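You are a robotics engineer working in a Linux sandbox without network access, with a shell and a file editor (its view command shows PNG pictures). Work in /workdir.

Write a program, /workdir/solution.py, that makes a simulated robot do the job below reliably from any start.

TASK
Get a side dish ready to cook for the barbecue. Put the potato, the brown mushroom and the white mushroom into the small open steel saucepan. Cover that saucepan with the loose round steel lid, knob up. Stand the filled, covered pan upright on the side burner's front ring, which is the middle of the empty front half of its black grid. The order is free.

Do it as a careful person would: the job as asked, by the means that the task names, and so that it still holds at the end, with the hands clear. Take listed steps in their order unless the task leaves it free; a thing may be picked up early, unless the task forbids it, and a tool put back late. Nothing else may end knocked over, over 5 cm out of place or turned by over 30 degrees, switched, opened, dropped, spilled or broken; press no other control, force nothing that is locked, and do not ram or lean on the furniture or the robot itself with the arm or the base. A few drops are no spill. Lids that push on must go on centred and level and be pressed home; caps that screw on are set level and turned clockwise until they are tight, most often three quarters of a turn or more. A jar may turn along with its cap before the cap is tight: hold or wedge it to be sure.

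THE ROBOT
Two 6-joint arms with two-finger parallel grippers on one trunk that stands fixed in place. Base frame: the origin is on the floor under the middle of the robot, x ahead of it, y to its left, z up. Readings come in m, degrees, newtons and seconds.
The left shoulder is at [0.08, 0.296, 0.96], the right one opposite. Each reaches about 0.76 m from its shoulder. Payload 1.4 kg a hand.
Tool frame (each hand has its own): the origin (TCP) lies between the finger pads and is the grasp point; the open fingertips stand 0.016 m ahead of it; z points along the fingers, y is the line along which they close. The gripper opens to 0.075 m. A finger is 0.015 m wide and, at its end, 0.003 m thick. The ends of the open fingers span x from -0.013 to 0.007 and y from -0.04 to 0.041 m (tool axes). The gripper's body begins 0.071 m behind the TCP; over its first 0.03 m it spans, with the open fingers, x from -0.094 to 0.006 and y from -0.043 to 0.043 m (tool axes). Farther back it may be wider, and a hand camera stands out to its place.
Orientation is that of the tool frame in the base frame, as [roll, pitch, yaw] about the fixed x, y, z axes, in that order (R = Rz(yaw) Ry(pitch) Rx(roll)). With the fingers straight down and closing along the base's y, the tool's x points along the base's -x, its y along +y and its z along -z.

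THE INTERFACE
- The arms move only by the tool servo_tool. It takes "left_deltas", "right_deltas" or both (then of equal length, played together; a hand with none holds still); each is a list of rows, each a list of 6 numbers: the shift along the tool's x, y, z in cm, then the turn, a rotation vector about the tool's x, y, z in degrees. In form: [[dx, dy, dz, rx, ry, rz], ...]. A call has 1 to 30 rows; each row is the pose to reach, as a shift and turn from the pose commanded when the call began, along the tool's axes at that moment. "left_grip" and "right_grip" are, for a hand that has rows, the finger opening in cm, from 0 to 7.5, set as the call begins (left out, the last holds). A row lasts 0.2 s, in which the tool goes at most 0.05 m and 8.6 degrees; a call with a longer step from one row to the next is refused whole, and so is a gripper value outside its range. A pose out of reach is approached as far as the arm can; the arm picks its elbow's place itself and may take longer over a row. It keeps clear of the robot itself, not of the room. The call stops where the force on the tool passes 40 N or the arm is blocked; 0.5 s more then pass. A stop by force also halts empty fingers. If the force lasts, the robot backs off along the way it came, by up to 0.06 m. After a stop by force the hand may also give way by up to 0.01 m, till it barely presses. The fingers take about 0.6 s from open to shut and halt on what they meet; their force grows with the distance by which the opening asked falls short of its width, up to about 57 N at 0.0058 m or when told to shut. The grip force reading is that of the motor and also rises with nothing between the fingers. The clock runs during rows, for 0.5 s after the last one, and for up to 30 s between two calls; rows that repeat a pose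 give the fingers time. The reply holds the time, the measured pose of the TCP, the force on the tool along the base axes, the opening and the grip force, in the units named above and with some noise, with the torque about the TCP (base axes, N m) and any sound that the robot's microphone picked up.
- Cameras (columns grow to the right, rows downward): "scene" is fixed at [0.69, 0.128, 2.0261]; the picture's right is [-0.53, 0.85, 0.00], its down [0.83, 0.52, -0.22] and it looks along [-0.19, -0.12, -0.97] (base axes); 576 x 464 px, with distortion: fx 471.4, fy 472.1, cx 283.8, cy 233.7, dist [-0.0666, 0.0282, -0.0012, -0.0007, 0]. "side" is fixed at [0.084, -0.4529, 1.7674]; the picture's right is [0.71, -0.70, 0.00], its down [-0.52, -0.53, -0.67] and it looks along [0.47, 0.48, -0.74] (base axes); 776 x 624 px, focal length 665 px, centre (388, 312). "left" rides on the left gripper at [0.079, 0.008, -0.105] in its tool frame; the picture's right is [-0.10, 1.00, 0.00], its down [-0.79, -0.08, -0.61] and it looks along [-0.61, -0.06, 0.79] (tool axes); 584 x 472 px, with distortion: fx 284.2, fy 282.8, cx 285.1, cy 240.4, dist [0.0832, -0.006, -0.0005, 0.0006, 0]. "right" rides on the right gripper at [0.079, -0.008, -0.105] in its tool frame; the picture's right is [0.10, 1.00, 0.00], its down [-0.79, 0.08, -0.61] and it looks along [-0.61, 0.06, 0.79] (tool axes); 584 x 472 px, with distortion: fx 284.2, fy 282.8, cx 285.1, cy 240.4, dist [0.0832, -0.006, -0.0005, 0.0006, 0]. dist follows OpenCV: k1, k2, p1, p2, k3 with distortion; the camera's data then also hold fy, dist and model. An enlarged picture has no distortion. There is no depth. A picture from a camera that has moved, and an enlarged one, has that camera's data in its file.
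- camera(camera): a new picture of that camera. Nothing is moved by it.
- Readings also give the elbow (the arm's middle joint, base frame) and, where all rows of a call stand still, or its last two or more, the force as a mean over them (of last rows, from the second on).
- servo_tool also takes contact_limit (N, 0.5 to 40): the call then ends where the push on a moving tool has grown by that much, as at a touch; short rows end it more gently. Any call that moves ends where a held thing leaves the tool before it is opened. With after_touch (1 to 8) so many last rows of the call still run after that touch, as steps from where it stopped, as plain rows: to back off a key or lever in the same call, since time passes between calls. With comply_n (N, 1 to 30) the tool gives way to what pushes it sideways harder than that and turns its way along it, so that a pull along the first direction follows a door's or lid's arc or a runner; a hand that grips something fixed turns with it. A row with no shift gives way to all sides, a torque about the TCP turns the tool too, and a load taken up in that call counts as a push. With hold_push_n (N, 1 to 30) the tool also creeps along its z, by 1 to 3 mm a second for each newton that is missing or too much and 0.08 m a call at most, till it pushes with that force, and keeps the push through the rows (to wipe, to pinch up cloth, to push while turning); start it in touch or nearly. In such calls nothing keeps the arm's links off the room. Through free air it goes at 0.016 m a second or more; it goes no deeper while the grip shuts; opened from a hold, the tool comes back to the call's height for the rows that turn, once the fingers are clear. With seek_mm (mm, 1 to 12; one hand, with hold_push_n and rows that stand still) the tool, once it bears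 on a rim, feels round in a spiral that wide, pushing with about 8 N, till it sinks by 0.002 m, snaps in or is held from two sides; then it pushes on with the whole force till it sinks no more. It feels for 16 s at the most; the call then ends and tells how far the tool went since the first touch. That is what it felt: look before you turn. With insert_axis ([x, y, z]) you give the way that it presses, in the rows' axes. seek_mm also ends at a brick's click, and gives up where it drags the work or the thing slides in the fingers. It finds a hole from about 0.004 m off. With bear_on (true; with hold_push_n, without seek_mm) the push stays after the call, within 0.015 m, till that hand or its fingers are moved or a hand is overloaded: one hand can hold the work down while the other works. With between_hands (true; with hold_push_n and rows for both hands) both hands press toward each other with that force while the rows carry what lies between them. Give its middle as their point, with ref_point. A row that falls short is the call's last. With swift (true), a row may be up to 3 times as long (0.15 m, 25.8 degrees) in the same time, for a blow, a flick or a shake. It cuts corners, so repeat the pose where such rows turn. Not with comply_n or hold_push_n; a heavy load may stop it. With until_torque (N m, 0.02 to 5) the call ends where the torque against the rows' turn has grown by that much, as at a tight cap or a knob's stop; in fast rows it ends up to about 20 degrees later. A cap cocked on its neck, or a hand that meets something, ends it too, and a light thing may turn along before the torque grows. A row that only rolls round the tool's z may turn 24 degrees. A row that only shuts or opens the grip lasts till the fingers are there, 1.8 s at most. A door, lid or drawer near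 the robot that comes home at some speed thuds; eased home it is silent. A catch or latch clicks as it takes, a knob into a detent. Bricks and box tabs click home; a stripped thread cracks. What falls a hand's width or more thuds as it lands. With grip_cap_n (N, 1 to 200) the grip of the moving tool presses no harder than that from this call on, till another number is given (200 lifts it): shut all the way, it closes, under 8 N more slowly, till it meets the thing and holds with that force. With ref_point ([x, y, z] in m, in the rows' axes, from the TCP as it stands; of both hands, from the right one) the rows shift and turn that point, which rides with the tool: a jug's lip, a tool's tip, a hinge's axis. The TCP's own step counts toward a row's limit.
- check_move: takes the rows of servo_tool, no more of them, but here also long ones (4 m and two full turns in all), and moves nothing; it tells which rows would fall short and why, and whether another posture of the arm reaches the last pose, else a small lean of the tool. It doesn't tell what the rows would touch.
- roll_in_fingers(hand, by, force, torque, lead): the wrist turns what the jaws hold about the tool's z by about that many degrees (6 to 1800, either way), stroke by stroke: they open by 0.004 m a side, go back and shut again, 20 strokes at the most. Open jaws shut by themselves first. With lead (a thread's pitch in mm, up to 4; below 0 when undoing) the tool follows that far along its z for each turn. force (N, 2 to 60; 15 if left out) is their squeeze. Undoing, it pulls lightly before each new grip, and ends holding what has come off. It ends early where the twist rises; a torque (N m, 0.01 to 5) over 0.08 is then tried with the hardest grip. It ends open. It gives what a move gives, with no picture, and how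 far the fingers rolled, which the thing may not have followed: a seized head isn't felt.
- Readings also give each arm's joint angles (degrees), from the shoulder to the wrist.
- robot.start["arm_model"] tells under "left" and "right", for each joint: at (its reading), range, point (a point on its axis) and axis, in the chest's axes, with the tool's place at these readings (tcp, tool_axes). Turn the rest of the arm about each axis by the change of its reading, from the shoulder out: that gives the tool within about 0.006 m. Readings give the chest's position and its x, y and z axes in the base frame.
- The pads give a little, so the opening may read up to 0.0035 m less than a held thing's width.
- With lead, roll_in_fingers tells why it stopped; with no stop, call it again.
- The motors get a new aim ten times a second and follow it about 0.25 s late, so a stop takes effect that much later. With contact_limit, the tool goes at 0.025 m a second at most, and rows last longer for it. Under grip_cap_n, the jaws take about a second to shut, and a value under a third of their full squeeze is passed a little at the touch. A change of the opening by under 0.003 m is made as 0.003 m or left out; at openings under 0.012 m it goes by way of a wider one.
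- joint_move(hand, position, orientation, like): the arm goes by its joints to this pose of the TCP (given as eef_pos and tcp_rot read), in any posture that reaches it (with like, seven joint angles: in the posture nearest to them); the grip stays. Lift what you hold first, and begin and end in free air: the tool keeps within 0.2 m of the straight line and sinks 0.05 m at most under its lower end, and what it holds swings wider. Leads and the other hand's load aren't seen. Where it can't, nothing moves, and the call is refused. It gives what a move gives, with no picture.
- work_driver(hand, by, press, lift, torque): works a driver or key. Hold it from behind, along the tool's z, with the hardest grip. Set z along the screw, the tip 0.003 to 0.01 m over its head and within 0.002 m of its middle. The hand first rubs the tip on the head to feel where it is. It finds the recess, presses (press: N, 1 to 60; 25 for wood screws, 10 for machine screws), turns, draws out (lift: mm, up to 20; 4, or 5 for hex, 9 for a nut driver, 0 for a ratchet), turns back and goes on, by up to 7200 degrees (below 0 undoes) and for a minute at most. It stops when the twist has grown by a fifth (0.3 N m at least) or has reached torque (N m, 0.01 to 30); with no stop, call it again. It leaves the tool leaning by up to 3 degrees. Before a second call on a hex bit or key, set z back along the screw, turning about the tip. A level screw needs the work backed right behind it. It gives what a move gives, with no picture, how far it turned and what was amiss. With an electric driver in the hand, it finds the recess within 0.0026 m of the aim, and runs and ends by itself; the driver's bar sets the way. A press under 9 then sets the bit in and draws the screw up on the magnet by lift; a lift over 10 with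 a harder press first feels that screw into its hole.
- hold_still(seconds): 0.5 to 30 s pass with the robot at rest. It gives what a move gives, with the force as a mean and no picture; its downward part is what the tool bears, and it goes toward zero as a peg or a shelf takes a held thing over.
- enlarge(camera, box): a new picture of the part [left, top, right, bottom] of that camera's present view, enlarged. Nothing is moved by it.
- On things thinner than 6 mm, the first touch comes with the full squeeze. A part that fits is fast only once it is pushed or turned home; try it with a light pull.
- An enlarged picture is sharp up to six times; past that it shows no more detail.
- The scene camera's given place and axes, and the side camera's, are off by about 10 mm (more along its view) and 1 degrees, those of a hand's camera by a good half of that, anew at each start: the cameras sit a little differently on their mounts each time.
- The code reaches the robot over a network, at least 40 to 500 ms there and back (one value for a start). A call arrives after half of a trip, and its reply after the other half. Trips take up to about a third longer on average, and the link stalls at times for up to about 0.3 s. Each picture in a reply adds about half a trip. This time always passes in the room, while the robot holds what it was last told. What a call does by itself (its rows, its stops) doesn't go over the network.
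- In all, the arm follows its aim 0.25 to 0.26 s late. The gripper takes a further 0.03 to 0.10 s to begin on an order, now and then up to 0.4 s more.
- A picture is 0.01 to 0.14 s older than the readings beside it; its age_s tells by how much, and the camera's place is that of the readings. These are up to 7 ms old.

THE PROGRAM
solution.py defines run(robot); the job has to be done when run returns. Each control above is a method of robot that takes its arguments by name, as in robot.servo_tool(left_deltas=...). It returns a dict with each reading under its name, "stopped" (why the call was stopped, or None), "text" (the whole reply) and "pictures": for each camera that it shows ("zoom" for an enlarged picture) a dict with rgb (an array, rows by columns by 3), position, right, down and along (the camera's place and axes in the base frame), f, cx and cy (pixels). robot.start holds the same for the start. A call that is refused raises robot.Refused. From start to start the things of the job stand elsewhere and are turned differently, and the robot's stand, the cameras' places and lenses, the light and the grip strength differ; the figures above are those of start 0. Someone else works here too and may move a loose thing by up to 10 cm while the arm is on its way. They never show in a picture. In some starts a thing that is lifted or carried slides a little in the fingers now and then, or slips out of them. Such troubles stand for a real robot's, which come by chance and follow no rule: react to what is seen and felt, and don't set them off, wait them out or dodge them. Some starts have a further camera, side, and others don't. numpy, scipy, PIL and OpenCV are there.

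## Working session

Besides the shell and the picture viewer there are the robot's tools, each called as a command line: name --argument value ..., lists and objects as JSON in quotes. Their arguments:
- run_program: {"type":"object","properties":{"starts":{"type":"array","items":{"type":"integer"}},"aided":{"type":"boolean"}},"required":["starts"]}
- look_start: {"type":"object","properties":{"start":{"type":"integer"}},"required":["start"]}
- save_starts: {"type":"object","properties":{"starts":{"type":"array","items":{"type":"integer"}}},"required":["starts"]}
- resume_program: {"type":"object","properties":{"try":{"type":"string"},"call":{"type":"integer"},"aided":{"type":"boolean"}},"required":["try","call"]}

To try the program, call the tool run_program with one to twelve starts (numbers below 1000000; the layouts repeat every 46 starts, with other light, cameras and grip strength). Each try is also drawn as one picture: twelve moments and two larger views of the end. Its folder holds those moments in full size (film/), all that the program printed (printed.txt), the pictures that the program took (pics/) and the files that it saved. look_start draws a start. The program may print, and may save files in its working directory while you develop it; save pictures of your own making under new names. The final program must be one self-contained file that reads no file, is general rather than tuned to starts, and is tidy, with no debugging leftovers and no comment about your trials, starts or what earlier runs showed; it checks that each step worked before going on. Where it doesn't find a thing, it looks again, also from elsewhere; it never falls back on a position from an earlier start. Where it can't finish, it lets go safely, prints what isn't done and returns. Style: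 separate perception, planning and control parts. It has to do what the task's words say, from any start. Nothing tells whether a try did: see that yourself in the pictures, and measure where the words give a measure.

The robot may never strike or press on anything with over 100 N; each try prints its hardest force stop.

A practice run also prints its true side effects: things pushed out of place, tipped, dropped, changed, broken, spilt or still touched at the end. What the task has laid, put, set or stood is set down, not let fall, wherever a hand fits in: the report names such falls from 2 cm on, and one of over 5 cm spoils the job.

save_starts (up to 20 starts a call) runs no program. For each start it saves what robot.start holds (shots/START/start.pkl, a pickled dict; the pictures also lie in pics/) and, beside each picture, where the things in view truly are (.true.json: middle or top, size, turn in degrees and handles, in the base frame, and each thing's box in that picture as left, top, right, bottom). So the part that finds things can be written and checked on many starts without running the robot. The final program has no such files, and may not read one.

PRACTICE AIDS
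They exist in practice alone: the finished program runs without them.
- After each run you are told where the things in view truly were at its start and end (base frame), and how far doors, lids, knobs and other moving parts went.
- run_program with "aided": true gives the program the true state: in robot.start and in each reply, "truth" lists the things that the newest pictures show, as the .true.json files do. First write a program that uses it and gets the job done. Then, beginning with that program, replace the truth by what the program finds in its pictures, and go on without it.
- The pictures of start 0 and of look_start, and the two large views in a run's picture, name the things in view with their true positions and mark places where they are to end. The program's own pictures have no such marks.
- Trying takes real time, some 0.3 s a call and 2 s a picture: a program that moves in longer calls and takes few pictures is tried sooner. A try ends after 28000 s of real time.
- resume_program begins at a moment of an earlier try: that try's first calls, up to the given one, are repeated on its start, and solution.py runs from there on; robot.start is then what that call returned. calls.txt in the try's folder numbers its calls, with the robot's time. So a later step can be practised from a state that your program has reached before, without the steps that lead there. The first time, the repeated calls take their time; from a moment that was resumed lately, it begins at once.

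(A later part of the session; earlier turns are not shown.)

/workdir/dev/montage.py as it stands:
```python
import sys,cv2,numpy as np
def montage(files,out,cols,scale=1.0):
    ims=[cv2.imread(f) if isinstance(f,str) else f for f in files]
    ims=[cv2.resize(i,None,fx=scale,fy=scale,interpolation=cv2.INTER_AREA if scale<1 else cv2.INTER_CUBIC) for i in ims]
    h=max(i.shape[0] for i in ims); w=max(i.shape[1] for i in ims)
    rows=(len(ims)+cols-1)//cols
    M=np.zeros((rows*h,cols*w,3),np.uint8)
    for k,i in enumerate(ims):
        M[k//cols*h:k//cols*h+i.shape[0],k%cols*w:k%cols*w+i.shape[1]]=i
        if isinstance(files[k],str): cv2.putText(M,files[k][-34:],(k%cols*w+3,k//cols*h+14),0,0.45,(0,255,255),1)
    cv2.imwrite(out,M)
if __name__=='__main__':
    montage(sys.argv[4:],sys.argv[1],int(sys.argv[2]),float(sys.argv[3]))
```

View /workdir/runs/013_start1/film.png

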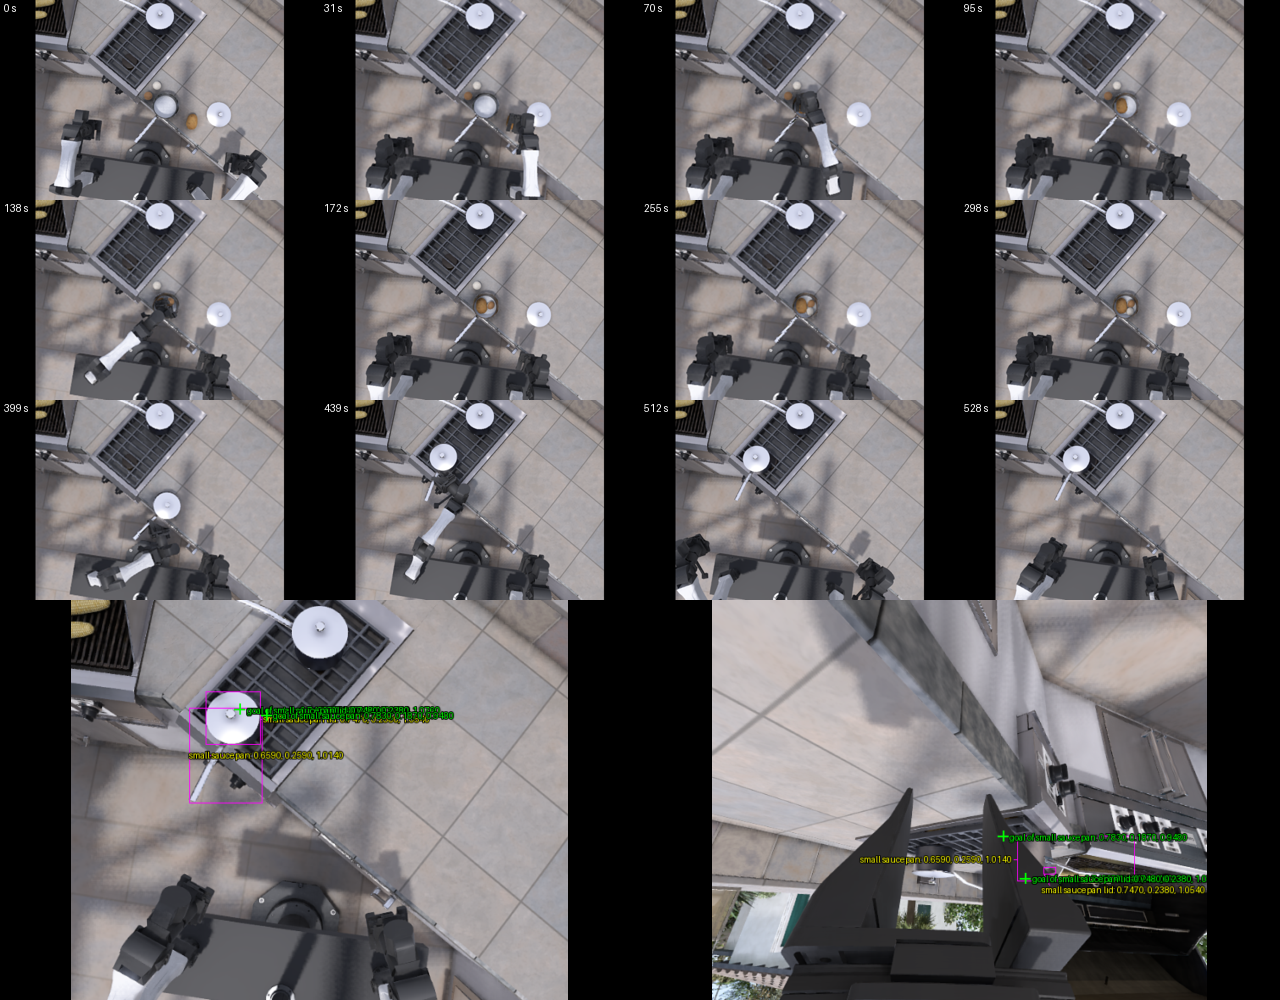

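```bash
cd /workdir; sed -n '/^128 PLAN/,/^151 PLAN/p;/^184 SURVEY est/,/^262/p' runs/013_start1/dbg.txt | grep -v -E "way|cand" | cut -c1-150 | head -120; python3 dev/montage.py pics/m.jpg 3 0.85 runs/013_start1/look_213.jpg runs/013_start1/look_213b.jpg runs/013_start13/look_140.jpg runs/013_start13/look_145.jpg runs/013_start13/look_162.jpg runs/013_start6/look_212.jpg
```

```text
128 PLAN r L OnPan 1
128   row -5,53,0 -2,4 [ 0.89 -0.    0.   -6.28  0.    0.  ]
129   fingers (np.float64(0.0504),) -> 0.0508
131   look r L83/78(0,-6,-4) 
132   look s L93/77(0,0,-1) 
132   replan 0.6
134   settle 0,0,-5,0,0,0 -> 1,0,-1,0,0,0
135   look r L83/70(3,0,0) 
136   look s L92/69(0,0,0) 
136   replan 0.6
138   settle 6,-1,6,0,-1,0 -> -1,0,-1,0,0,0
139   look r L75/62(1,2,0) 
140   settle 1,-1,1,0,0,0 -> 1,-1,1,0,0,0
141   look r L70/53(1,0,0) 
142   settle 2,-1,1,0,0,0 -> -1,-1,0,0,0,0
143   fingers (0, 200.0) -> 0.027
144   look r L72/39(1,0,0) 
144   replan 0.0
145 STOP stopped in row 8 (right hand): the held thing left the tool; the commanded pose is now the measured one
145 RECOVER the right arm was stopped
146   fingers (0, 200.0) -> 0.0
147   fingers (np.float64(0.0504),) -> 0.0506
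150   look s G92/160(0,0,0) S82/104(0,0,0) L82/86(-18,-18,1) 
151   look s G60/7(0,0,0) S72/90(0,0,0) P86/45(0,0,0) B72/42(0,0,0) W68/48(0,0,0) 
151 SURVEY est  pan 530,-68,920 y148 | L 5,-325,0 | P -1,22,28 | B 18,-30,44 | W -27,-31,59 | ring 251,261,28
151 SURVEY true pan 532,-71,920 y148 | M 20,-28,24 top64 t45 | M -28,-28,25 top65 t49 | P -1,24,30 top57 t0 | L -1,-326,19 top39 t0 | ring 251,258,28
151 PLAN r L OnPan 1
184 SURVEY est  pan 527,-69,920 y148 | L -6,-2,84 | P 2,23,28 | B 21,-29,44 | W -24,-30,59 | ring 253,262,28
184 SURVEY true pan 532,-71,920 y148 | M 20,-28,24 top64 t45 | M -28,-28,25 top65 t49 | P -1,24,30 top57 t0 | L -9,-2,107 top131 t3 | ring 251,258,28
184 PLAN l S OnRing 8
184   row 23,83,113 -5,-2 [ 0.72 -0.09  0.06 -3.24  0.03  0.  ]
185   fingers (0.039,) -> 0.0387
187   look l S42/36(10,9,11) L38/26(8,9,11) 
188   look s S36/22(0,0,0) L86/85(0,0,0) 
188   replan 7.5
189   settle -1,-1,0,0,0,0 -> -1,-1,0,0,0,0
190   look l S29/45(0,0,0) L13/20(0,0,0) ABSENT ['saucepan', 'lid']
190   look l S57/65(3,-12,11) 
190   look l L44/21(0,0,0) ABSENT ['lid']
191   look s G66/7(0,0,0) S43/65(-4,6,0) L86/84(0,0,1) 
191   replan 7.4
194   settle 0,0,8,-1,-1,0 -> -1,0,1,0,0,0
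195   look l S63/35(2,2,4) L41/16(1,2,7) 
198   settle 1,2,2,0,0,0 -> -1,-1,1,0,0,0
199   look l S49/33(-2,-4,1) L48/14(-2,-3,2) 
202   settle -2,-3,2,0,0,-1 -> -1,-1,2,0,0,0
203   fingers (0, 200.0) -> 0.0157
204   look l S46/47(-1,-1,-1) 
204   replan 4.5
206   look l G39/37(0,0,0) S31/52(0,0,0) ABSENT ['saucepan']
206   look l G39/37(-3,3,-12) 
206   look l S37/66(0,0,0) ABSENT ['saucepan']
207   look s G80/92(0,0,0) S90/96(-5,-1,-6) 
207   replan 3.4
211   settle 11,-1,-36,2,5,-1 -> 0,0,3,-1,-1,0
212   look l G41/23(0,0,0) S24/40(0,0,0) ABSENT ['saucepan']
212   look l G26/41(0,0,0) ABSENT ['side burner']
212   look l S26/58(0,0,0) ABSENT ['saucepan']
212   look l G46/42(0,0,0) ABSENT ['side burner']
213   look s G76/93(0,0,0) S92/98(0,0,0) 
213 RECOVER the side burner is not where it was
214   fingers (0, 200.0) -> 0.016
216   look s G85/107(0,0,0) S82/114(0,0,1) 
217   look s G75/89(0,0,0) S92/100(0,0,-1) 
217 SURVEY est  pan 750,198,983 y170 |  | ring 31,-6,-35
217 SURVEY true pan 758,200,968 y171 | M 31,-18,40 top80 t45 | M -13,-37,39 top79 t47 | P -9,22,43 top72 t3 | L -10,-4,120 top144 t3 | ring 25,-13,-20
219   look l G42/23(0,0,0) S25/40(0,0,0) ABSENT ['saucepan']
219   look l G28/44(0,0,0) ABSENT ['side burner']
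219   look l S36/40(0,0,0) ABSENT ['saucepan']
219   look l G41/42(0,0,0) ABSENT ['side burner']
220   look s G77/93(-1,-1,0) S93/99(0,1,-1) 
220 RECOVER the side burner is not where it was
221   fingers (0, 200.0) -> 0.016
222   look s G84/108(0,0,0) S78/117(0,0,1) 
223   look s G74/89(0,0,0) S93/102(0,0,-1) 
223 SURVEY est  pan 751,196,981 y170 |  | ring 29,-6,-32
223 SURVEY true pan 760,199,967 y171 | M 31,-19,38 top78 t45 | M -14,-38,38 top77 t48 | P -9,21,42 top70 t3 | L -10,-5,119 top143 t3 | ring 23,-12,-19
225   look l G40/23(0,0,0) S17/46(0,0,0) ABSENT ['saucepan']
225   look l G30/44(0,0,0) ABSENT ['side burner']
225   look l S30/65(0,0,0) ABSENT ['saucepan']
225   look l G47/42(0,0,0) ABSENT ['side burner']
226   look s G77/93(0,0,0) S93/99(0,1,0) 
226 RECOVER the side burner is not where it was
227   fingers (0, 200.0) -> 0.016
228   look s G85/107(0,0,0) S80/117(0,0,1) 
229   look s G75/87(0,0,0) S92/102(0,0,-1) 
229 SURVEY est  pan 751,194,983 y170 |  | ring 29,-4,-34
229 SURVEY true pan 760,198,966 y171 | M 31,-19,41 top82 t44 | M -14,-38,41 top80 t47 | P -9,21,45 top74 t3 | L -10,-4,122 top147 t4 | ring 23,-11,-18
231   look l G41/23(0,0,0) S32/41(0,0,0) ABSENT ['saucepan']
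231   look l G33/43(0,0,0) ABSENT ['side burner']
231   look l S30/77(0,0,0) ABSENT ['saucepan']
231   look l G40/41(0,0,0) ABSENT ['side burner']
232   look s G77/94(0,0,0) S92/98(0,1,-1) 
232 RECOVER the side burner is not where it was
233   fingers (0, 200.0) -> 0.016
234   look s G85/108(0,0,0) S80/116(0,0,1) 
235   look s G76/88(0,0,1) S93/103(0,0,-1) 
235 SURVEY est  pan 752,195,979 y170 |  | ring 28,-5,-29
235 SURVEY true pan 760,198,965 y171 | M 31,-19,38 top79 t45 | M -13,-38,38 top77 t48 | P -8,21,42 top71 t3 | L -9,-4,119 top143 t3 | ring 23,-11,-17
237   look l G38/23(0,-3,-3) S39/40(1,-2,-5) 
238   look s G76/99(0,0,0) S93/98(0,0,0) 
238   replan 3.3
242   settle -4,-1,15,0,-2,1 -> 1,0,-4,0,0,0
243   look l G40/25(1,0,2) S44/51(1,0,-1) 
244   look s G79/92(0,0,0) S85/97(1,0,0) 
244   replan 4.1
248   settle 9,-1,-24,1,2,-1 -> 0,0,3,0,-1,0
249   look l G43/24(0,0,1) S51/49(1,0,-1) 
250   look s G79/89(0,0,0) S87/97(0,-2,-1) 
250   replan 4.5
254   settle 1,-1,2,0,0,0 -> -3,1,0,0,0,1
255   look l G30/25(0,0,0) S50/49(0,0,0) ABSENT ['side burner']
255   look l S38/46(0,0,1) 
255   look l G63/25(4,-8,-2) 
256   look s G80/90(-3,8,-1) S90/98(-1,2,-1) 
259 REACH , 1.0901]
left hand out of reach, approached as far as the arm can: row 1 (row 1: the arm is stretched; short by 0.0 m and 4.0 degrees)
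right_eef_pos:
259 RECOVER the left arm was stopped
260   fingers (0.031,) -> 0.0308[ WARN:0@0.020] global loadsave.cpp:275 findDecoder imread_('runs/013_start1/look_213b.jpg'): can't open/read file: check file path/integrity
Traceback (most recent call last):
  File "/workdir/dev/montage.py", line 13, in <module>
    montage(sys.argv[4:],sys.argv[1],int(sys.argv[2]),float(sys.argv[3]))
    ~~~~~~~^^^^^^^^^^^^^^^^^^^^^^^^^^^^^^^^^^^^^^^^^^^^^^^^^^^^^^^^^^^^^^
  File "/workdir/dev/montage.py", line 4, in montage
    ims=[cv2.resize(i,None,fx=scale,fy=scale,interpolation=cv2.INTER_AREA if scale<1 else cv2.INTER_CUBIC) for i in ims]
         ~~~~~~~~~~^^^^^^^^^^^^^^^^^^^^^^^^^^^^^^^^^^^^^^^^^^^^^^^^^^^^^^^^^^^^^^^^^^^^^^^^^^^^^^^^^^^^^^^
cv2.error: OpenCV(4.12.0) /io/opencv/modules/imgproc/src/resize.cpp:4208: error: (-215:Assertion failed) !ssize.empty() in function 'resize'
```

View /workdir/pics/m.jpg

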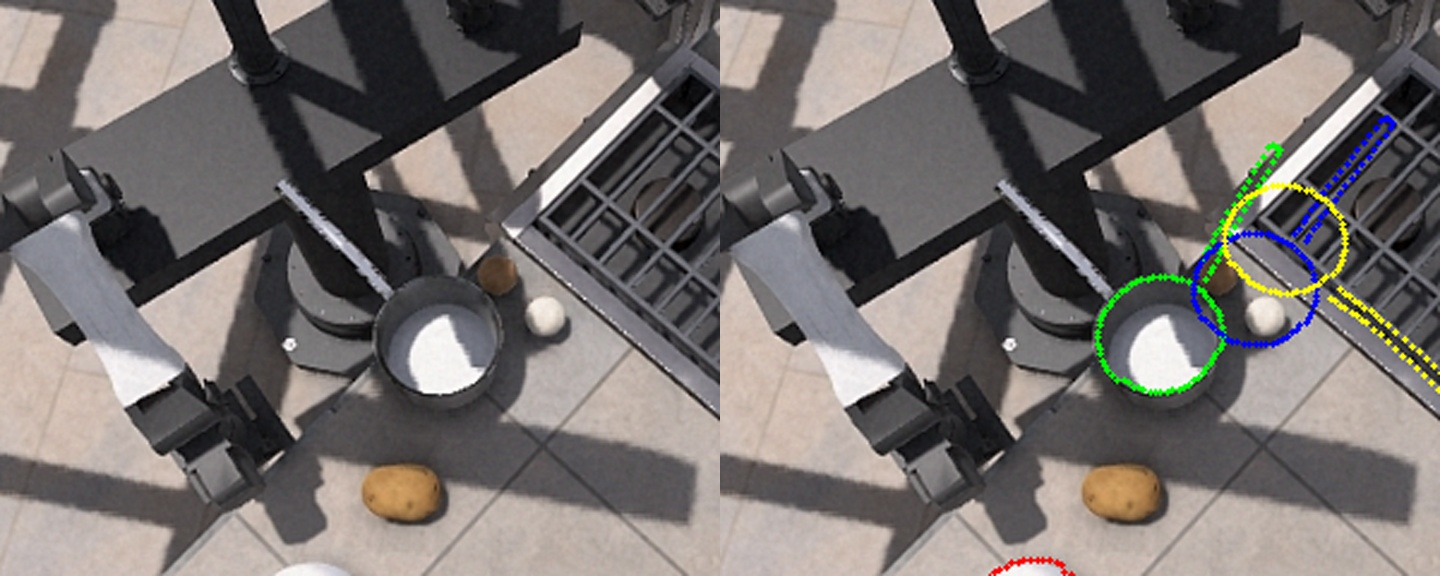

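```bash
cd /workdir; ls; wc -l src/*.py dev/wrap.py; ls runs | tail -20
```

```text
dev
pics
runs
shots
solution.py
src
start0
  170 src/a_geometry.py
  404 src/b_shapes.py
  300 src/c_vision.py
  250 src/d_world.py
  304 src/e_planning.py
   82 src/f_control.py
  246 src/g_job.py
  106 dev/wrap.py
 1862 total
003_start15
004_start10
005_start10
006_start10
007_start22
008_start0
009_start0
010_start0
011_start0
012_start0
012_start2
013_start1
013_start13
013_start2
013_start6
```

```bash
cd /workdir; cat src/a_geometry.py src/b_shapes.py
```

```text
"""Fill a saucepan with a potato and two mushrooms, cover it, and stand it on the side burner.

The file has five parts: geometry, shapes, perception, planning and control; the job is at the end.
Lengths are in metres, angles in radians, and a pose is a 4 x 4 matrix in the robot's base frame.
"""
import copy
import functools
import itertools

import cv2
import numpy as np
from scipy.spatial.transform import Rotation

MM = 1e-3
DEG = np.pi / 180
UP = np.array([0.0, 0.0, 1.0])
HANDS = ("left", "right")


class Trouble(Exception):
    """A step could not be done."""


# ----------------------------------------------------------------------------------------------
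# Geometry and kinematics
# ----------------------------------------------------------------------------------------------

def norm(vectors):
    return np.sqrt(np.sum(np.square(vectors), axis=-1))


def unit(vectors):
    return vectors / (norm(vectors)[..., None] + 1e-12)


def wrap(angle):
    return (angle + np.pi) % (2 * np.pi) - np.pi


def resampled(rows, stops):
    """Rows at fractional indices."""
    return np.column_stack([np.interp(stops, np.arange(len(rows)), column) for column in rows.T])


def shift(x, y, z):
    """Pose(s) that only translate."""
    offsets = np.stack(np.broadcast_arrays(x, y, z), axis=-1)
    pose = np.zeros(offsets.shape[:-1] + (4, 4)) + np.eye(4)
    pose[..., :3, 3] = offsets
    return pose


def turn(axis, angle):
    """Pose(s) that only rotate about "x", "y" or "z"."""
    i, j = {"x": (1, 2), "y": (2, 0), "z": (0, 1)}[axis]
    pose = np.zeros(np.shape(angle) + (4, 4)) + np.eye(4)
    pose[..., i, i] = pose[..., j, j] = np.cos(angle)
    pose[..., j, i] = np.sin(angle)
    pose[..., i, j] = -np.sin(angle)
    return pose


def inverse(pose):
    return np.linalg.inv(pose)


def carry(pose, points):
    """Points (n, 3) as moved by one pose or by a stack of poses."""
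    return points @ np.swapaxes(pose[..., :3, :3], -1, -2) + pose[..., None, :3, 3]


def nudged(pose, change):
    """The pose shifted by change[:3] and turned about its own origin by change[3:], in base axes."""
    result = pose.copy()
    result[:3, 3] += change[:3]
    result[:3, :3] = Rotation.from_rotvec(change[3:]).as_matrix() @ pose[:3, :3]
    return result


def spread(across, height, tip, spin):
    """Standard deviations of a pose, given in millimetres and degrees."""
    return np.array([across * MM, across * MM, height * MM, tip * DEG, tip * DEG, spin * DEG])


def change_between(start, end):
    """The change with which nudged() leads from start to end."""
    rotation = Rotation.from_matrix(end[:3, :3] @ start[:3, :3].T).as_rotvec()
    return np.concatenate([end[:3, 3] - start[:3, 3], rotation])


def between(start, end, fractions):
    """Poses on the straight way from start to end, for one pair or for stacks; fractions is the first axis."""
    rotation = Rotation.from_matrix(end[..., :3, :3] @ np.swapaxes(start[..., :3, :3], -1, -2)).as_rotvec()
    poses = []
    for fraction in fractions:
        pose = start + fraction * (end - start)
        pose[..., :3, :3] = Rotation.from_rotvec(fraction * rotation).as_matrix() @ start[..., :3, :3]
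        poses.append(pose)
    return np.array(poses)


def raised(pose, height):
    return shift(0, 0, height) @ pose


def heading(pose):
    return np.arctan2(pose[..., 1, 0], pose[..., 0, 0])


def lean(pose):
    return np.arccos(np.clip(pose[..., 2, 2], -1, 1))


def tool_turn(yaw, tilt, roll):
    """The fingers point down and forward along yaw, tilted from the vertical and rolled about their axis."""
    return turn("z", yaw) @ turn("y", np.pi - tilt) @ turn("z", roll)


ARM_BASE = {"left": np.array([0.06, 0.3, 0.96]), "right": np.array([0.06, -0.3, 0.96])}
SHOULDER_OFFSET, UPPER_ARM, WRIST_LINK = 0.02, 0.264, 0.074
FOREARM = np.array([-0.06, 0.0, 0.245])
WRIST_TO_TCP = np.array([0.044, 0.0, 0.1662])
JOINT_LOW = np.array([-140, -60, 14, -88, -88, -118]) * DEG
JOINT_HIGH = np.array([140, 118, 175, 88, 88, 118]) * DEG
JOINT_AXES = np.array([[0, 0, 1], [0, 1, 0], [0, 1, 0], [0, 1, 0], [-1, 0, 0], [0, 0, 1]])
JOINT_STIFFNESS = np.array([80, 80, 80, 10, 10, 10])


def link_frames(hand, joints):
    """The frame after each of the six joints, and the tool's frame."""
    q = np.moveaxis(joints, -1, 0)
    steps = [shift(*ARM_BASE[hand]) @ turn("z", q[0]), shift(SHOULDER_OFFSET, 0, 0) @ turn("y", q[1]),
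             shift(0, 0, UPPER_ARM) @ turn("y", q[2]), shift(*FOREARM) @ turn("y", q[3]),
             shift(0, 0, WRIST_LINK) @ turn("x", -q[4]), turn("z", q[5]), shift(*WRIST_TO_TCP)]
    frames = steps[:1]
    for step in steps[1:]:
        frames.append(frames[-1] @ step)
    return frames


def forward(hand, joints):
    return link_frames(hand, joints)[-1]


def solve_joints(hand, pose):
    """Elbow-up joint angles for tool pose(s), and the room (m) that is left to the arm's limits."""
    wrist = pose[..., :3, 3] - pose[..., :3, :3] @ WRIST_TO_TCP - ARM_BASE[hand]
    azimuth = np.arctan2(wrist[..., 1], wrist[..., 0])
    local = turn("z", -azimuth) @ pose
    pitch = (np.arctan2(local[..., 0, 2], local[..., 2, 2]) + 0.5 * np.pi) % (2 * np.pi) - 0.5 * np.pi
    out = norm(wrist[..., :2]) - SHOULDER_OFFSET - WRIST_LINK * np.sin(pitch)
    height = wrist[..., 2] - WRIST_LINK * np.cos(pitch)
    span, forearm = np.hypot(out, height), norm(FOREARM)
    bend = np.arccos(np.clip((span ** 2 - UPPER_ARM ** 2 - forearm ** 2) / (2 * UPPER_ARM * forearm), -1, 1))
    shoulder = np.arctan2(out, height) - np.arctan2(forearm * np.sin(bend), UPPER_ARM + forearm * np.cos(bend))
    elbow = bend - np.arctan2(FOREARM[0], FOREARM[2])
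    joints = np.stack([azimuth, shoulder, elbow, pitch - shoulder - elbow,
                       np.arcsin(np.clip(local[..., 1, 2], -1, 1)),
                       np.arctan2(local[..., 1, 0], local[..., 1, 1])], axis=-1)
    to_limits = np.minimum(joints - JOINT_LOW, JOINT_HIGH - joints).min(axis=-1)
    return joints, np.minimum(0.12 * to_limits, UPPER_ARM + forearm - span)


def sag(hand, joints, point, weight):
    """How far each joint gives under a weight (N) that hangs at a point of the tool's frame."""
    frames = link_frames(hand, joints)
    centre = carry(frames[-1], point[..., None, :])[..., 0, :]
    torques = [np.sum(frame[..., :3, :3] @ axis * np.cross(weight * UP, centre - frame[..., :3, 3]), axis=-1)
               for frame, axis in zip(frames, JOINT_AXES)]
    return np.stack(torques, axis=-1) / JOINT_STIFFNESS


# ----------------------------------------------------------------------------------------------
# Shapes: the outline that a camera sees, and the distance that a hand must keep
# ----------------------------------------------------------------------------------------------

COUNTER = 0.92
ANY_EDGE, BROWN_INSIDE, DARK_INSIDE, BRIGHT_INSIDE, SHADOW_OUTSIDE = range(5)


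def edge(points, tangents, outward, eye, cue):
    """Outline rows: a point, its outward normal across the line of sight, and the kind of edge."""
    normals = unit(np.cross(tangents, points - eye))
    normals *= np.where(np.sum(normals * outward, axis=-1) < 0, -1, 1)[:, None]
    return np.column_stack([points, normals, np.full(len(points), cue)])


def spokes(count, start=0.0, end=2 * np.pi):
    angles = start + (np.arange(count) + 0.5) / count * (end - start)
    return np.column_stack([np.cos(angles), np.sin(angles), np.zeros(count)])


def ring_points(radius, height, count):
    return radius * spokes(count) + height * UP


def line_points(corners, spacing):
    """Evenly spaced points along a broken line."""
    corners = np.asarray(corners, float)
    along = np.concatenate([[0], np.cumsum(norm(np.diff(corners, axis=0)))])
    stops = np.linspace(0, along[-1], int(np.ceil(along[-1] / spacing)) + 1)
    return np.column_stack([np.interp(stops, along, corners[:, k]) for k in range(3)])


def ring_edge(radius, height, eye, count, cue=ANY_EDGE, facing=0.0, half_arc=np.pi):
    """A level circle about the z axis, or an arc of it that is centred `facing` from the eye's side."""
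    middle = np.arctan2(eye[1], eye[0]) + facing
    rays = spokes(count, middle - half_arc, middle + half_arc)
    return edge(radius * rays + height * UP, np.cross(UP, rays), rays, eye, cue)


def line_edge(start, end, outward, eye, count, cue=ANY_EDGE):
    start, end = np.asarray(start, float), np.asarray(end, float)
    points = start + (np.arange(count)[:, None] + 0.5) / count * (end - start)
    return edge(points, end - start, outward, eye, cue)


def tube_edge(start, end, half_width, half_height, eye, count):
    """Both flanks of a tube with an oval section."""
    rows = line_edge(start, end, UP, eye, count)
    scale = np.array([half_height, half_width, half_height])
    flank = np.zeros_like(rows)
    flank[:, :3] = scale * unit(scale * rows[:, 3:6])
    return np.vstack([rows + flank, rows * [1, 1, 1, -1, -1, -1, 1] - flank])


def convex_edge(surface, eye, count, cue):
    """The silhouette of a convex body that is given by dense surface points."""
    sight = unit(surface.mean(axis=0) - eye)
    across = unit(np.cross(sight, [0.3, 0.5, 0.1] + UP))
    rays = spokes(count)[:, :2] @ np.array([across, np.cross(sight, across)])
    flat = (surface - eye) / ((surface - eye) @ sight)[:, None]
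    return edge(surface[np.argmax(flat @ rays.T, axis=0)], np.cross(sight, rays), rays, eye, cue)


def sphere_points(count):
    height = 1 - (2 * np.arange(count) + 1) / count
    angle = np.arange(count) * np.pi * (3 - np.sqrt(5))
    radius = np.sqrt(1 - height ** 2)
    return np.column_stack([radius * np.cos(angle), radius * np.sin(angle), height])


def box_distance(*excess):
    """Distance to a box or a cylinder, from how far a point lies beyond each pair of its faces."""
    outside = np.sqrt(sum(np.maximum(e, 0) ** 2 for e in excess))
    return outside + np.minimum(functools.reduce(np.maximum, excess), 0)


def segment_distance(points, start, end):
    along = np.clip((points - start) @ (end - start) / np.sum((end - start) ** 2), 0, 1)
    return norm(points - start - along[..., None] * (end - start))


class Thing:
    """A rigid thing. Subclasses give, in its own frame, local_outline, local_distance and a hull."""
    rest_height = outline_height = 0.0
    stays_level = False
    weight_point = np.zeros(3)
    headings = (0.0,)
    unrest, roughness = spread(4, 1, 1, 3), 1.0 * MM

    def __init__(self, name, pose=None):
        self.name, self.pose = name, pose

    def at(self, pose):
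        other = copy.copy(self)
        other.pose = pose
        return other

    def resting(self, x, y, yaw=0.0, floor=COUNTER):
        return self.at(shift(x, y, floor + self.rest_height) @ turn("z", yaw))

    @property
    def position(self):
        return self.pose[:3, 3]

    @property
    def spot(self):
        """The point at which to look."""
        return self.position

    @property
    def extent(self):
        return norm(self.hull).max()

    def to_local(self, points):
        return (points - self.position) @ self.pose[:3, :3]

    def distance(self, points):
        return self.local_distance(self.to_local(points))

    def tumbled(self):
        """The shape to expect once the thing may have rolled."""
        return self

    def has_tint(self, brightness, brownness):
        return True

    def overlaps(self, other):
        return norm((self.position - other.position)[:2]) < 0.8 * (self.footprint + other.footprint)


class Vegetable(Thing):
    """A rounded body about its middle; a squareness over 2 makes it boxier than an ellipsoid."""
    unrest = spread(8, 4, 10, 12)

    def __init__(self, name, brown):
        super().__init__(name)
        self.brown = brown
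        self.surface = self.surface_points(2500)
        self.hull = np.vstack([self.surface_points(70), ring_points(0.008, -self.rest_height, 4)])
        self.width, self.footprint = 2 * self.radii[1], self.radii[1]

    def has_tint(self, brightness, brownness):
        return brownness > 0.25 if self.brown else abs(brownness) < 0.25 and brightness > -0.15

    def overlaps(self, other):
        return super().overlaps(other) and not (isinstance(other, Pan) and other.distance(self.position + MM * UP) > 0.018)

    def grip_points(self, along):
        return (2 * along[:, None] - 1) * [self.radii[0] - self.radii[1], 0, 0]

    def grip_cost(self, tools):
        """Fingers that close on a slant make a round body roll in them."""
        return (tools[:, 2, 1] / 0.45) ** 2 + (tools[:, 0, 3] / 0.025) ** 2

    def gauge(self, scaled):
        length, girth = np.abs(scaled[..., 0]), norm(scaled[..., 1:])
        return (length ** self.squareness + girth ** self.squareness) ** (1 / self.squareness) + 1e-9

    def surface_points(self, count):
        rays = sphere_points(count)
        return rays / self.gauge(rays)[:, None] * self.radii

    def local_outline(self, eye):
        return convex_edge(self.surface, eye, 48, BROWN_INSIDE if self.brown else ANY_EDGE)

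    def local_distance(self, points):
        scaled = points / self.radii
        gauge, girth = self.gauge(scaled), norm(scaled[..., 1:]) + 1e-9
        lengthwise = (np.abs(scaled[..., 0]) / gauge) ** (self.squareness - 1) / self.radii[0]
        crosswise = (girth / gauge) ** (self.squareness - 1) * norm(scaled[..., 1:] / self.radii[1:]) / girth
        return (gauge - 1) / (np.hypot(lengthwise, crosswise) + 1e-9)


class Potato(Vegetable):
    radii, squareness, rest_height = np.array([45, 31.5, 26.5]) * MM, 2.6, 26.5 * MM
    weight, squeeze = 1.6, 20.0
    headings = np.arange(0, 180, 15) * DEG


class Mushroom(Vegetable):
    """The cap; the short stem under it only raises it."""
    radii, squareness, rest_height = np.array([24.7, 24.7, 18]) * MM, 2.0, 26 * MM
    weight, squeeze = 0.3, 4.0

    def tumbled(self):
        return TumbledMushroom(self.name, self.brown).at(self.pose)


class TumbledMushroom(Mushroom):
    """A mushroom that lies in any way is roughly a ball."""
    radii, rest_height, roughness = np.full(3, 22.5 * MM), 22.5 * MM, 2.2 * MM


class Lid(Thing):
    """The lid: its origin is under its middle, level with the low lip on which it stands."""
    RIM, LIP, DOME, KNOB, KNOB_HEIGHT, KNOB_THICKNESS = np.array([74, 3.5, 17, 14.2, 34.5, 9]) * MM
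    hull = np.vstack([ring_points(RIM, 0, 36), ring_points(RIM / 2, 0, 8), [[0, 0, 0], [0, 0, 0.039]]])
    knob_surface = np.vstack([ring_points(r * MM, h * MM, 40) for r, h in ((14.2, 31), (14.2, 37), (12, 39), (7, 25))])
    dome_surface = np.vstack([ring_points(r * MM, (17 - 10.5 * (r / 74) ** 2) * MM, 120) for r in range(74, 0, -9)])
    width, footprint, stays_level, squeeze, weight = 2 * KNOB, RIM, True, 200.0, 1.8

    def grip_points(self, along):
        return np.tile(self.KNOB_HEIGHT * UP, (len(along), 1))

    def grip_cost(self, tools):
        return (tools[:, 2, 1] / 0.25) ** 2

    def local_outline(self, eye):
        knob = convex_edge(self.knob_surface, eye, 20, ANY_EDGE)
        knob = knob[knob[:, 2] > 0.028]
        near = ring_edge(self.RIM, self.LIP, eye, 28, SHADOW_OUTSIDE, half_arc=1.3)
        far = convex_edge(self.dome_surface, eye, 64, ANY_EDGE)
        far = far[(far[:, :2] @ unit(eye[:2]) < 0.02) | (far[:, 2] > 2.2 * self.LIP)]
        return np.vstack([near, far, knob])

    def local_distance(self, points):
        radius, height = norm(points[..., :2]), points[..., 2]
        top = self.DOME - (self.DOME - 2 * self.LIP) * np.minimum(radius / self.RIM, 1) ** 2
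        knob = box_distance(radius - self.KNOB, np.abs(height - self.KNOB_HEIGHT) - self.KNOB_THICKNESS / 2)
        return np.minimum(box_distance(radius - self.RIM, np.maximum(height - top, -height)), knob)


class Pan(Thing):
    """The saucepan: its origin is under the middle of its base and its handle runs along x.

    Once the lid is on it, the two count as one thing; the weight is that of the filled and covered pan.
    """
    RIM, WALL, BORE, HEIGHT, FLOOR = np.array([72, 69, 67, 86, 3]) * MM
    HANDLE = np.array([[69, 0, 68], [146, 0, 108], [258, 0, 128]]) * MM
    HANDLE_WIDTH, HANDLE_THICKNESS = 17 * MM, 8 * MM
    hull = np.vstack([ring_points(WALL, 0, 20), ring_points(RIM, HEIGHT, 20), line_points(HANDLE, 0.02)])
    width, stays_level, squeeze = HANDLE_WIDTH, True, 200.0
    weight, weight_point = 9.6, np.array([10, 0, 50]) * MM
    headings, outline_height, footprint = np.arange(0, 360, 4.5) * DEG, HEIGHT, RIM
    lid = None

    def grip_points(self, along):
        return resampled(self.HANDLE, 0.5 + 0.4 * along)

    def grip_cost(self, tools):
        """The fingers should close on the handle's flat faces, near the pan."""
        lengthwise = unit(self.HANDLE[1] - self.HANDLE[0])
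        askew = np.sum(np.square(tools[:, :3, 1] @ np.array([lengthwise, [0, 1, 0]]).T / [0.1, 0.25]), axis=1)
        return askew + ((tools[:, 0, 3] - 0.105) / 0.03) ** 2

    def top_outline(self, eye):
        if self.lid is None and eye[2] < self.HEIGHT + 0.05 * norm(eye[:2]):
            return ring_edge(self.WALL, self.HEIGHT, eye, 24, half_arc=1.1)
        if self.lid is None:
            return np.vstack([ring_edge(self.BORE, self.HEIGHT - MM, eye, 20, half_arc=1.0),
                              ring_edge(self.RIM, self.HEIGHT - MM, eye, 44, facing=np.pi, half_arc=np.pi - 1.0)])
        rows = self.lid.local_outline(self.lid.to_local(eye))
        return np.column_stack([carry(self.lid.pose, rows[:, :3]), rows[:, 3:6] @ self.lid.pose[:3, :3].T, rows[:, 6]])

    def local_outline(self, eye):
        root, bend, end = self.HANDLE
        section = 0.45 * self.HANDLE_WIDTH, 0.5 * self.HANDLE_THICKNESS
        rows = [self.top_outline(eye), tube_edge(0.8 * root + 0.2 * bend, bend, *section, eye, 8),
                tube_edge(bend, end, *section, eye, 10), line_edge(end - [0, 0.007, 0], end + [0, 0.007, 0], end, eye, 4)]
        if norm(eye[:2]) > 0.6 * abs(eye[2]) + self.RIM:
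            flank = np.arccos(self.WALL / norm(eye[:2]))
            rows.append(ring_edge(self.WALL - 3 * MM, 1.5 * MM, eye, 16, SHADOW_OUTSIDE, half_arc=0.7 * flank))
            for ray in spokes(2, -2 * flank, 2 * flank) @ turn("z", np.arctan2(eye[1], eye[0]))[:3, :3].T:
                rows.append(line_edge(self.WALL * ray + 0.012 * UP, self.WALL * ray + 0.075 * UP, ray, eye, 8))
        return np.vstack(rows)

    def overlaps(self, other):
        return other.overlaps(self)

    def holds(self, thing):
        return norm(self.to_local(thing.position)[:2]) < self.BORE

    def local_distance(self, points):
        radius, height = norm(points[..., :2]), points[..., 2]
        parts = [box_distance(np.abs(radius - (self.BORE + self.RIM) / 2) - (self.RIM - self.BORE) / 2,
                              np.abs(height - self.HEIGHT / 2) - self.HEIGHT / 2),
                 box_distance(radius - self.WALL, np.abs(height) - self.FLOOR)]
        parts += [segment_distance(points, *self.HANDLE[k:k + 2]) - self.HANDLE_WIDTH / 2 for k in (0, 1)]
        return np.minimum.reduce(parts + ([self.lid.distance(points)] if self.lid else []))


class Burner(Thing):
    """The side burner in its counter: the origin is the middle of the grid's top and x runs to its back."""
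    rest_height = 28 * MM
    CROSS_BARS = np.linspace(-0.28, 0.28, 13)
    LONG_BARS = np.array([-0.15, -0.075, 0.075, 0.15])
    BAR = 8 * MM
    FRONT_RING = np.array([-0.172, -0.008, 0.0])
    COUNTER_EDGE = -0.31
    extent = np.inf
    headings = np.arange(-60, 90, 2.5) * DEG

    @property
    def ring(self):
        return carry(self.pose, self.FRONT_RING[None])[0]

    spot = ring

    def from_edge(self, points):
        return self.to_local(points)[..., 0] - self.COUNTER_EDGE

    def floor_under(self, point):
        x, y, _ = self.to_local(point)
        return COUNTER + self.rest_height * (abs(x) < 0.286 and abs(y) < 0.156)

    def is_work_area(self, point):
        """Whether a point is over the free counter or the front half of the grid."""
        x, y, _ = self.to_local(point)
        return x > self.COUNTER_EDGE - 0.015 and (y < -0.2 or x < 0 and y < 0.3)

    def long_bar_edges(self, start, end, eye, count):
        return np.vstack([line_edge([start, y + side * self.BAR / 2, 0], [end, y + side * self.BAR / 2, 0],
                                    [0, side, 0], eye, count, BRIGHT_INSIDE)
                          for y in self.LONG_BARS for side in (-1, 1)])

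    def local_outline(self, eye):
        """Both flanks of the bars of the grid's front half."""
        rows = [line_edge([x + side * self.BAR / 2, -0.15, 0], [x + side * self.BAR / 2, 0.15, 0], [side, 0, 0],
                          eye, 8, BRIGHT_INSIDE) for x in self.CROSS_BARS[:7] for side in (-1, 1)]
        return np.vstack(rows + [self.long_bar_edges(self.CROSS_BARS[0], 0, eye, 6)])

    def local_distance(self, points):
        """To the grid, its steel frame, the counter, the control panel, the rear half and the grill."""
        x, y, z = np.moveaxis(points, -1, 0)
        return np.minimum.reduce([box_distance(-0.286 - x, np.abs(y) - 0.156, z),
                                  box_distance(-0.32 - x, np.abs(y) - 0.195, z + 0.02),
                                  box_distance(self.COUNTER_EDGE - x, z + self.rest_height),
                                  box_distance(-0.42 - x, np.abs(y) - 0.2, z + 0.085),
                                  box_distance(0.04 - x, -0.1 - y, z - 0.17),
                                  np.maximum(0.53 * (x + 0.35) - 0.85 * (y - 0.32), -0.5 - x)])


def clearance(points, obstacles, radii=0.0):
    """The smallest gap between each set of balls and the obstacles."""
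    gaps = np.full(points.shape[:-1], 0.06)
    for thing in obstacles:
        near = norm(points - thing.position) < thing.extent + 0.06
        gaps[near] = np.minimum(gaps[near], thing.distance(points[near]))
    return (gaps - radii).min(axis=-1)


def make_things():
    things = [Burner("side burner"), Pan("saucepan"), Lid("lid"), Potato("potato", brown=True),
              Mushroom("brown mushroom", brown=True), Mushroom("white mushroom", brown=False)]
    return {thing.name: thing for thing in things}


class Gripper:
    """The hand in its tool frame. A finger's y is counted outward from its inner face."""
    WIDE = 0.075
    FRONT_RIDGE = np.array([[6.5, 3, 16], [6.5, 7.9, -11], [6.5, 23.5, -48], [6.5, 23.5, -62]]) * MM
    BACK_RIDGE = np.array([[-2.5, 0, 16], [-18, 0.4, 0], [-37, 1.8, -20], [-55, 3.7, -35], [-73, 0, -45],
                           [-92, 0, -50], [-92, 0, -66]]) * MM
    CAMERA = np.array([86, 0, -114]) * MM

    @classmethod
    @functools.lru_cache()
    def finger_points(cls, opening):
        """Points along the edges of both fingers."""
        thickness = np.interp(-cls.BACK_RIDGE[:, 2], -cls.FRONT_RIDGE[:, 2], cls.FRONT_RIDGE[:, 1])
        outer_back = cls.BACK_RIDGE * [1, 0, 1] + thickness[:, None] * [0, 1, 0]
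        pad = np.array([[6.5, 0, 16], [6.5, 0, 2], [6.5, 0, -12], [6.5, 0, -30], [-3, 0, 16], [-3, 0, 4],
                        [-3, 0, -8], [-11, 0, 7], [-17, 0, -2], [-15, 0, -16], [-28, 0, -12]]) * MM
        finger = np.vstack([line_points(cls.FRONT_RIDGE, 9 * MM), line_points(outer_back[:6], 16 * MM), pad])
        finger[:, 1] += opening / 2
        return np.vstack([finger, finger * [1, -1, 1]])

    @classmethod
    @functools.lru_cache()
    def body_balls(cls):
        """Centres and radii of balls that outline the gripper's body, its camera and the wrist."""
        frame = np.array([[0, -39, -64], [0, 39, -64], [-86, 39, -64], [-86, -39, -64], [0, -39, -64]]) * MM
        parts = [(line_points(frame, 18 * MM), 9 * MM), (line_points(frame[:2] - 0.02 * UP, 20 * MM), 9 * MM),
                 (line_points([[0, 0, -0.116], cls.CAMERA], 15 * MM), 12 * MM), (cls.CAMERA[None], 22 * MM),
                 (line_points([[-0.044, 0, -0.11], [-0.044, 0, -0.19]], 30 * MM), 33 * MM)]
        return np.vstack([p for p, _ in parts]), np.concatenate([np.full(len(p), r) for p, r in parts])

    @classmethod
    def finger_outline(cls, opening, eye):
        rows = []
        for side in (-1, 1):
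            front, back = ((ridge + [0, opening / 2, 0]) * [1, side, 1] for ridge in (cls.FRONT_RIDGE, cls.BACK_RIDGE))
            rows += [line_edge(front[k], front[k + 1], [0, side, 0], eye, 10, DARK_INSIDE) for k in (0, 1)]
            rows += [line_edge(back[k], back[k + 1], [0, -side, 0], eye, 5, DARK_INSIDE) for k in (0, 1, 2)]
            rows.append(line_edge(front[0], front[0] - [0, side * 2 * MM, 0], UP, eye, 3, DARK_INSIDE))
        return np.vstack(rows)

    @classmethod
    def convex_parts(cls, opening):
        finger = np.vstack([cls.FRONT_RIDGE, cls.BACK_RIDGE, cls.FRONT_RIDGE * [1, 0, 1],
                            [[-0.092, 0.0235, -0.05], [-0.092, 0.0235, -0.066]]]) + [0, opening / 2, 0]
        body = np.array([[x, y, z] for x in (6, -92) for y in (-45, 45) for z in (-56, -85)]) * MM
        return [finger, finger * [1, -1, 1], body]


def arm_balls(hand, joints):
    """Centres (..., n, 3) and radii of balls that outline the forearm and the wrist."""
    frames = link_frames(hand, joints)
    parts = [carry(frames[2], np.linspace(0, 1, 6)[:, None] * UP * FOREARM[2] + [FOREARM[0], 0, 0]),
             carry(frames[4], np.array([[-0.055, 0, 0], [0, 0, 0]]))]
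    centres = np.concatenate(parts, axis=-2)
    return centres, np.full(centres.shape[-2], 0.045)
```

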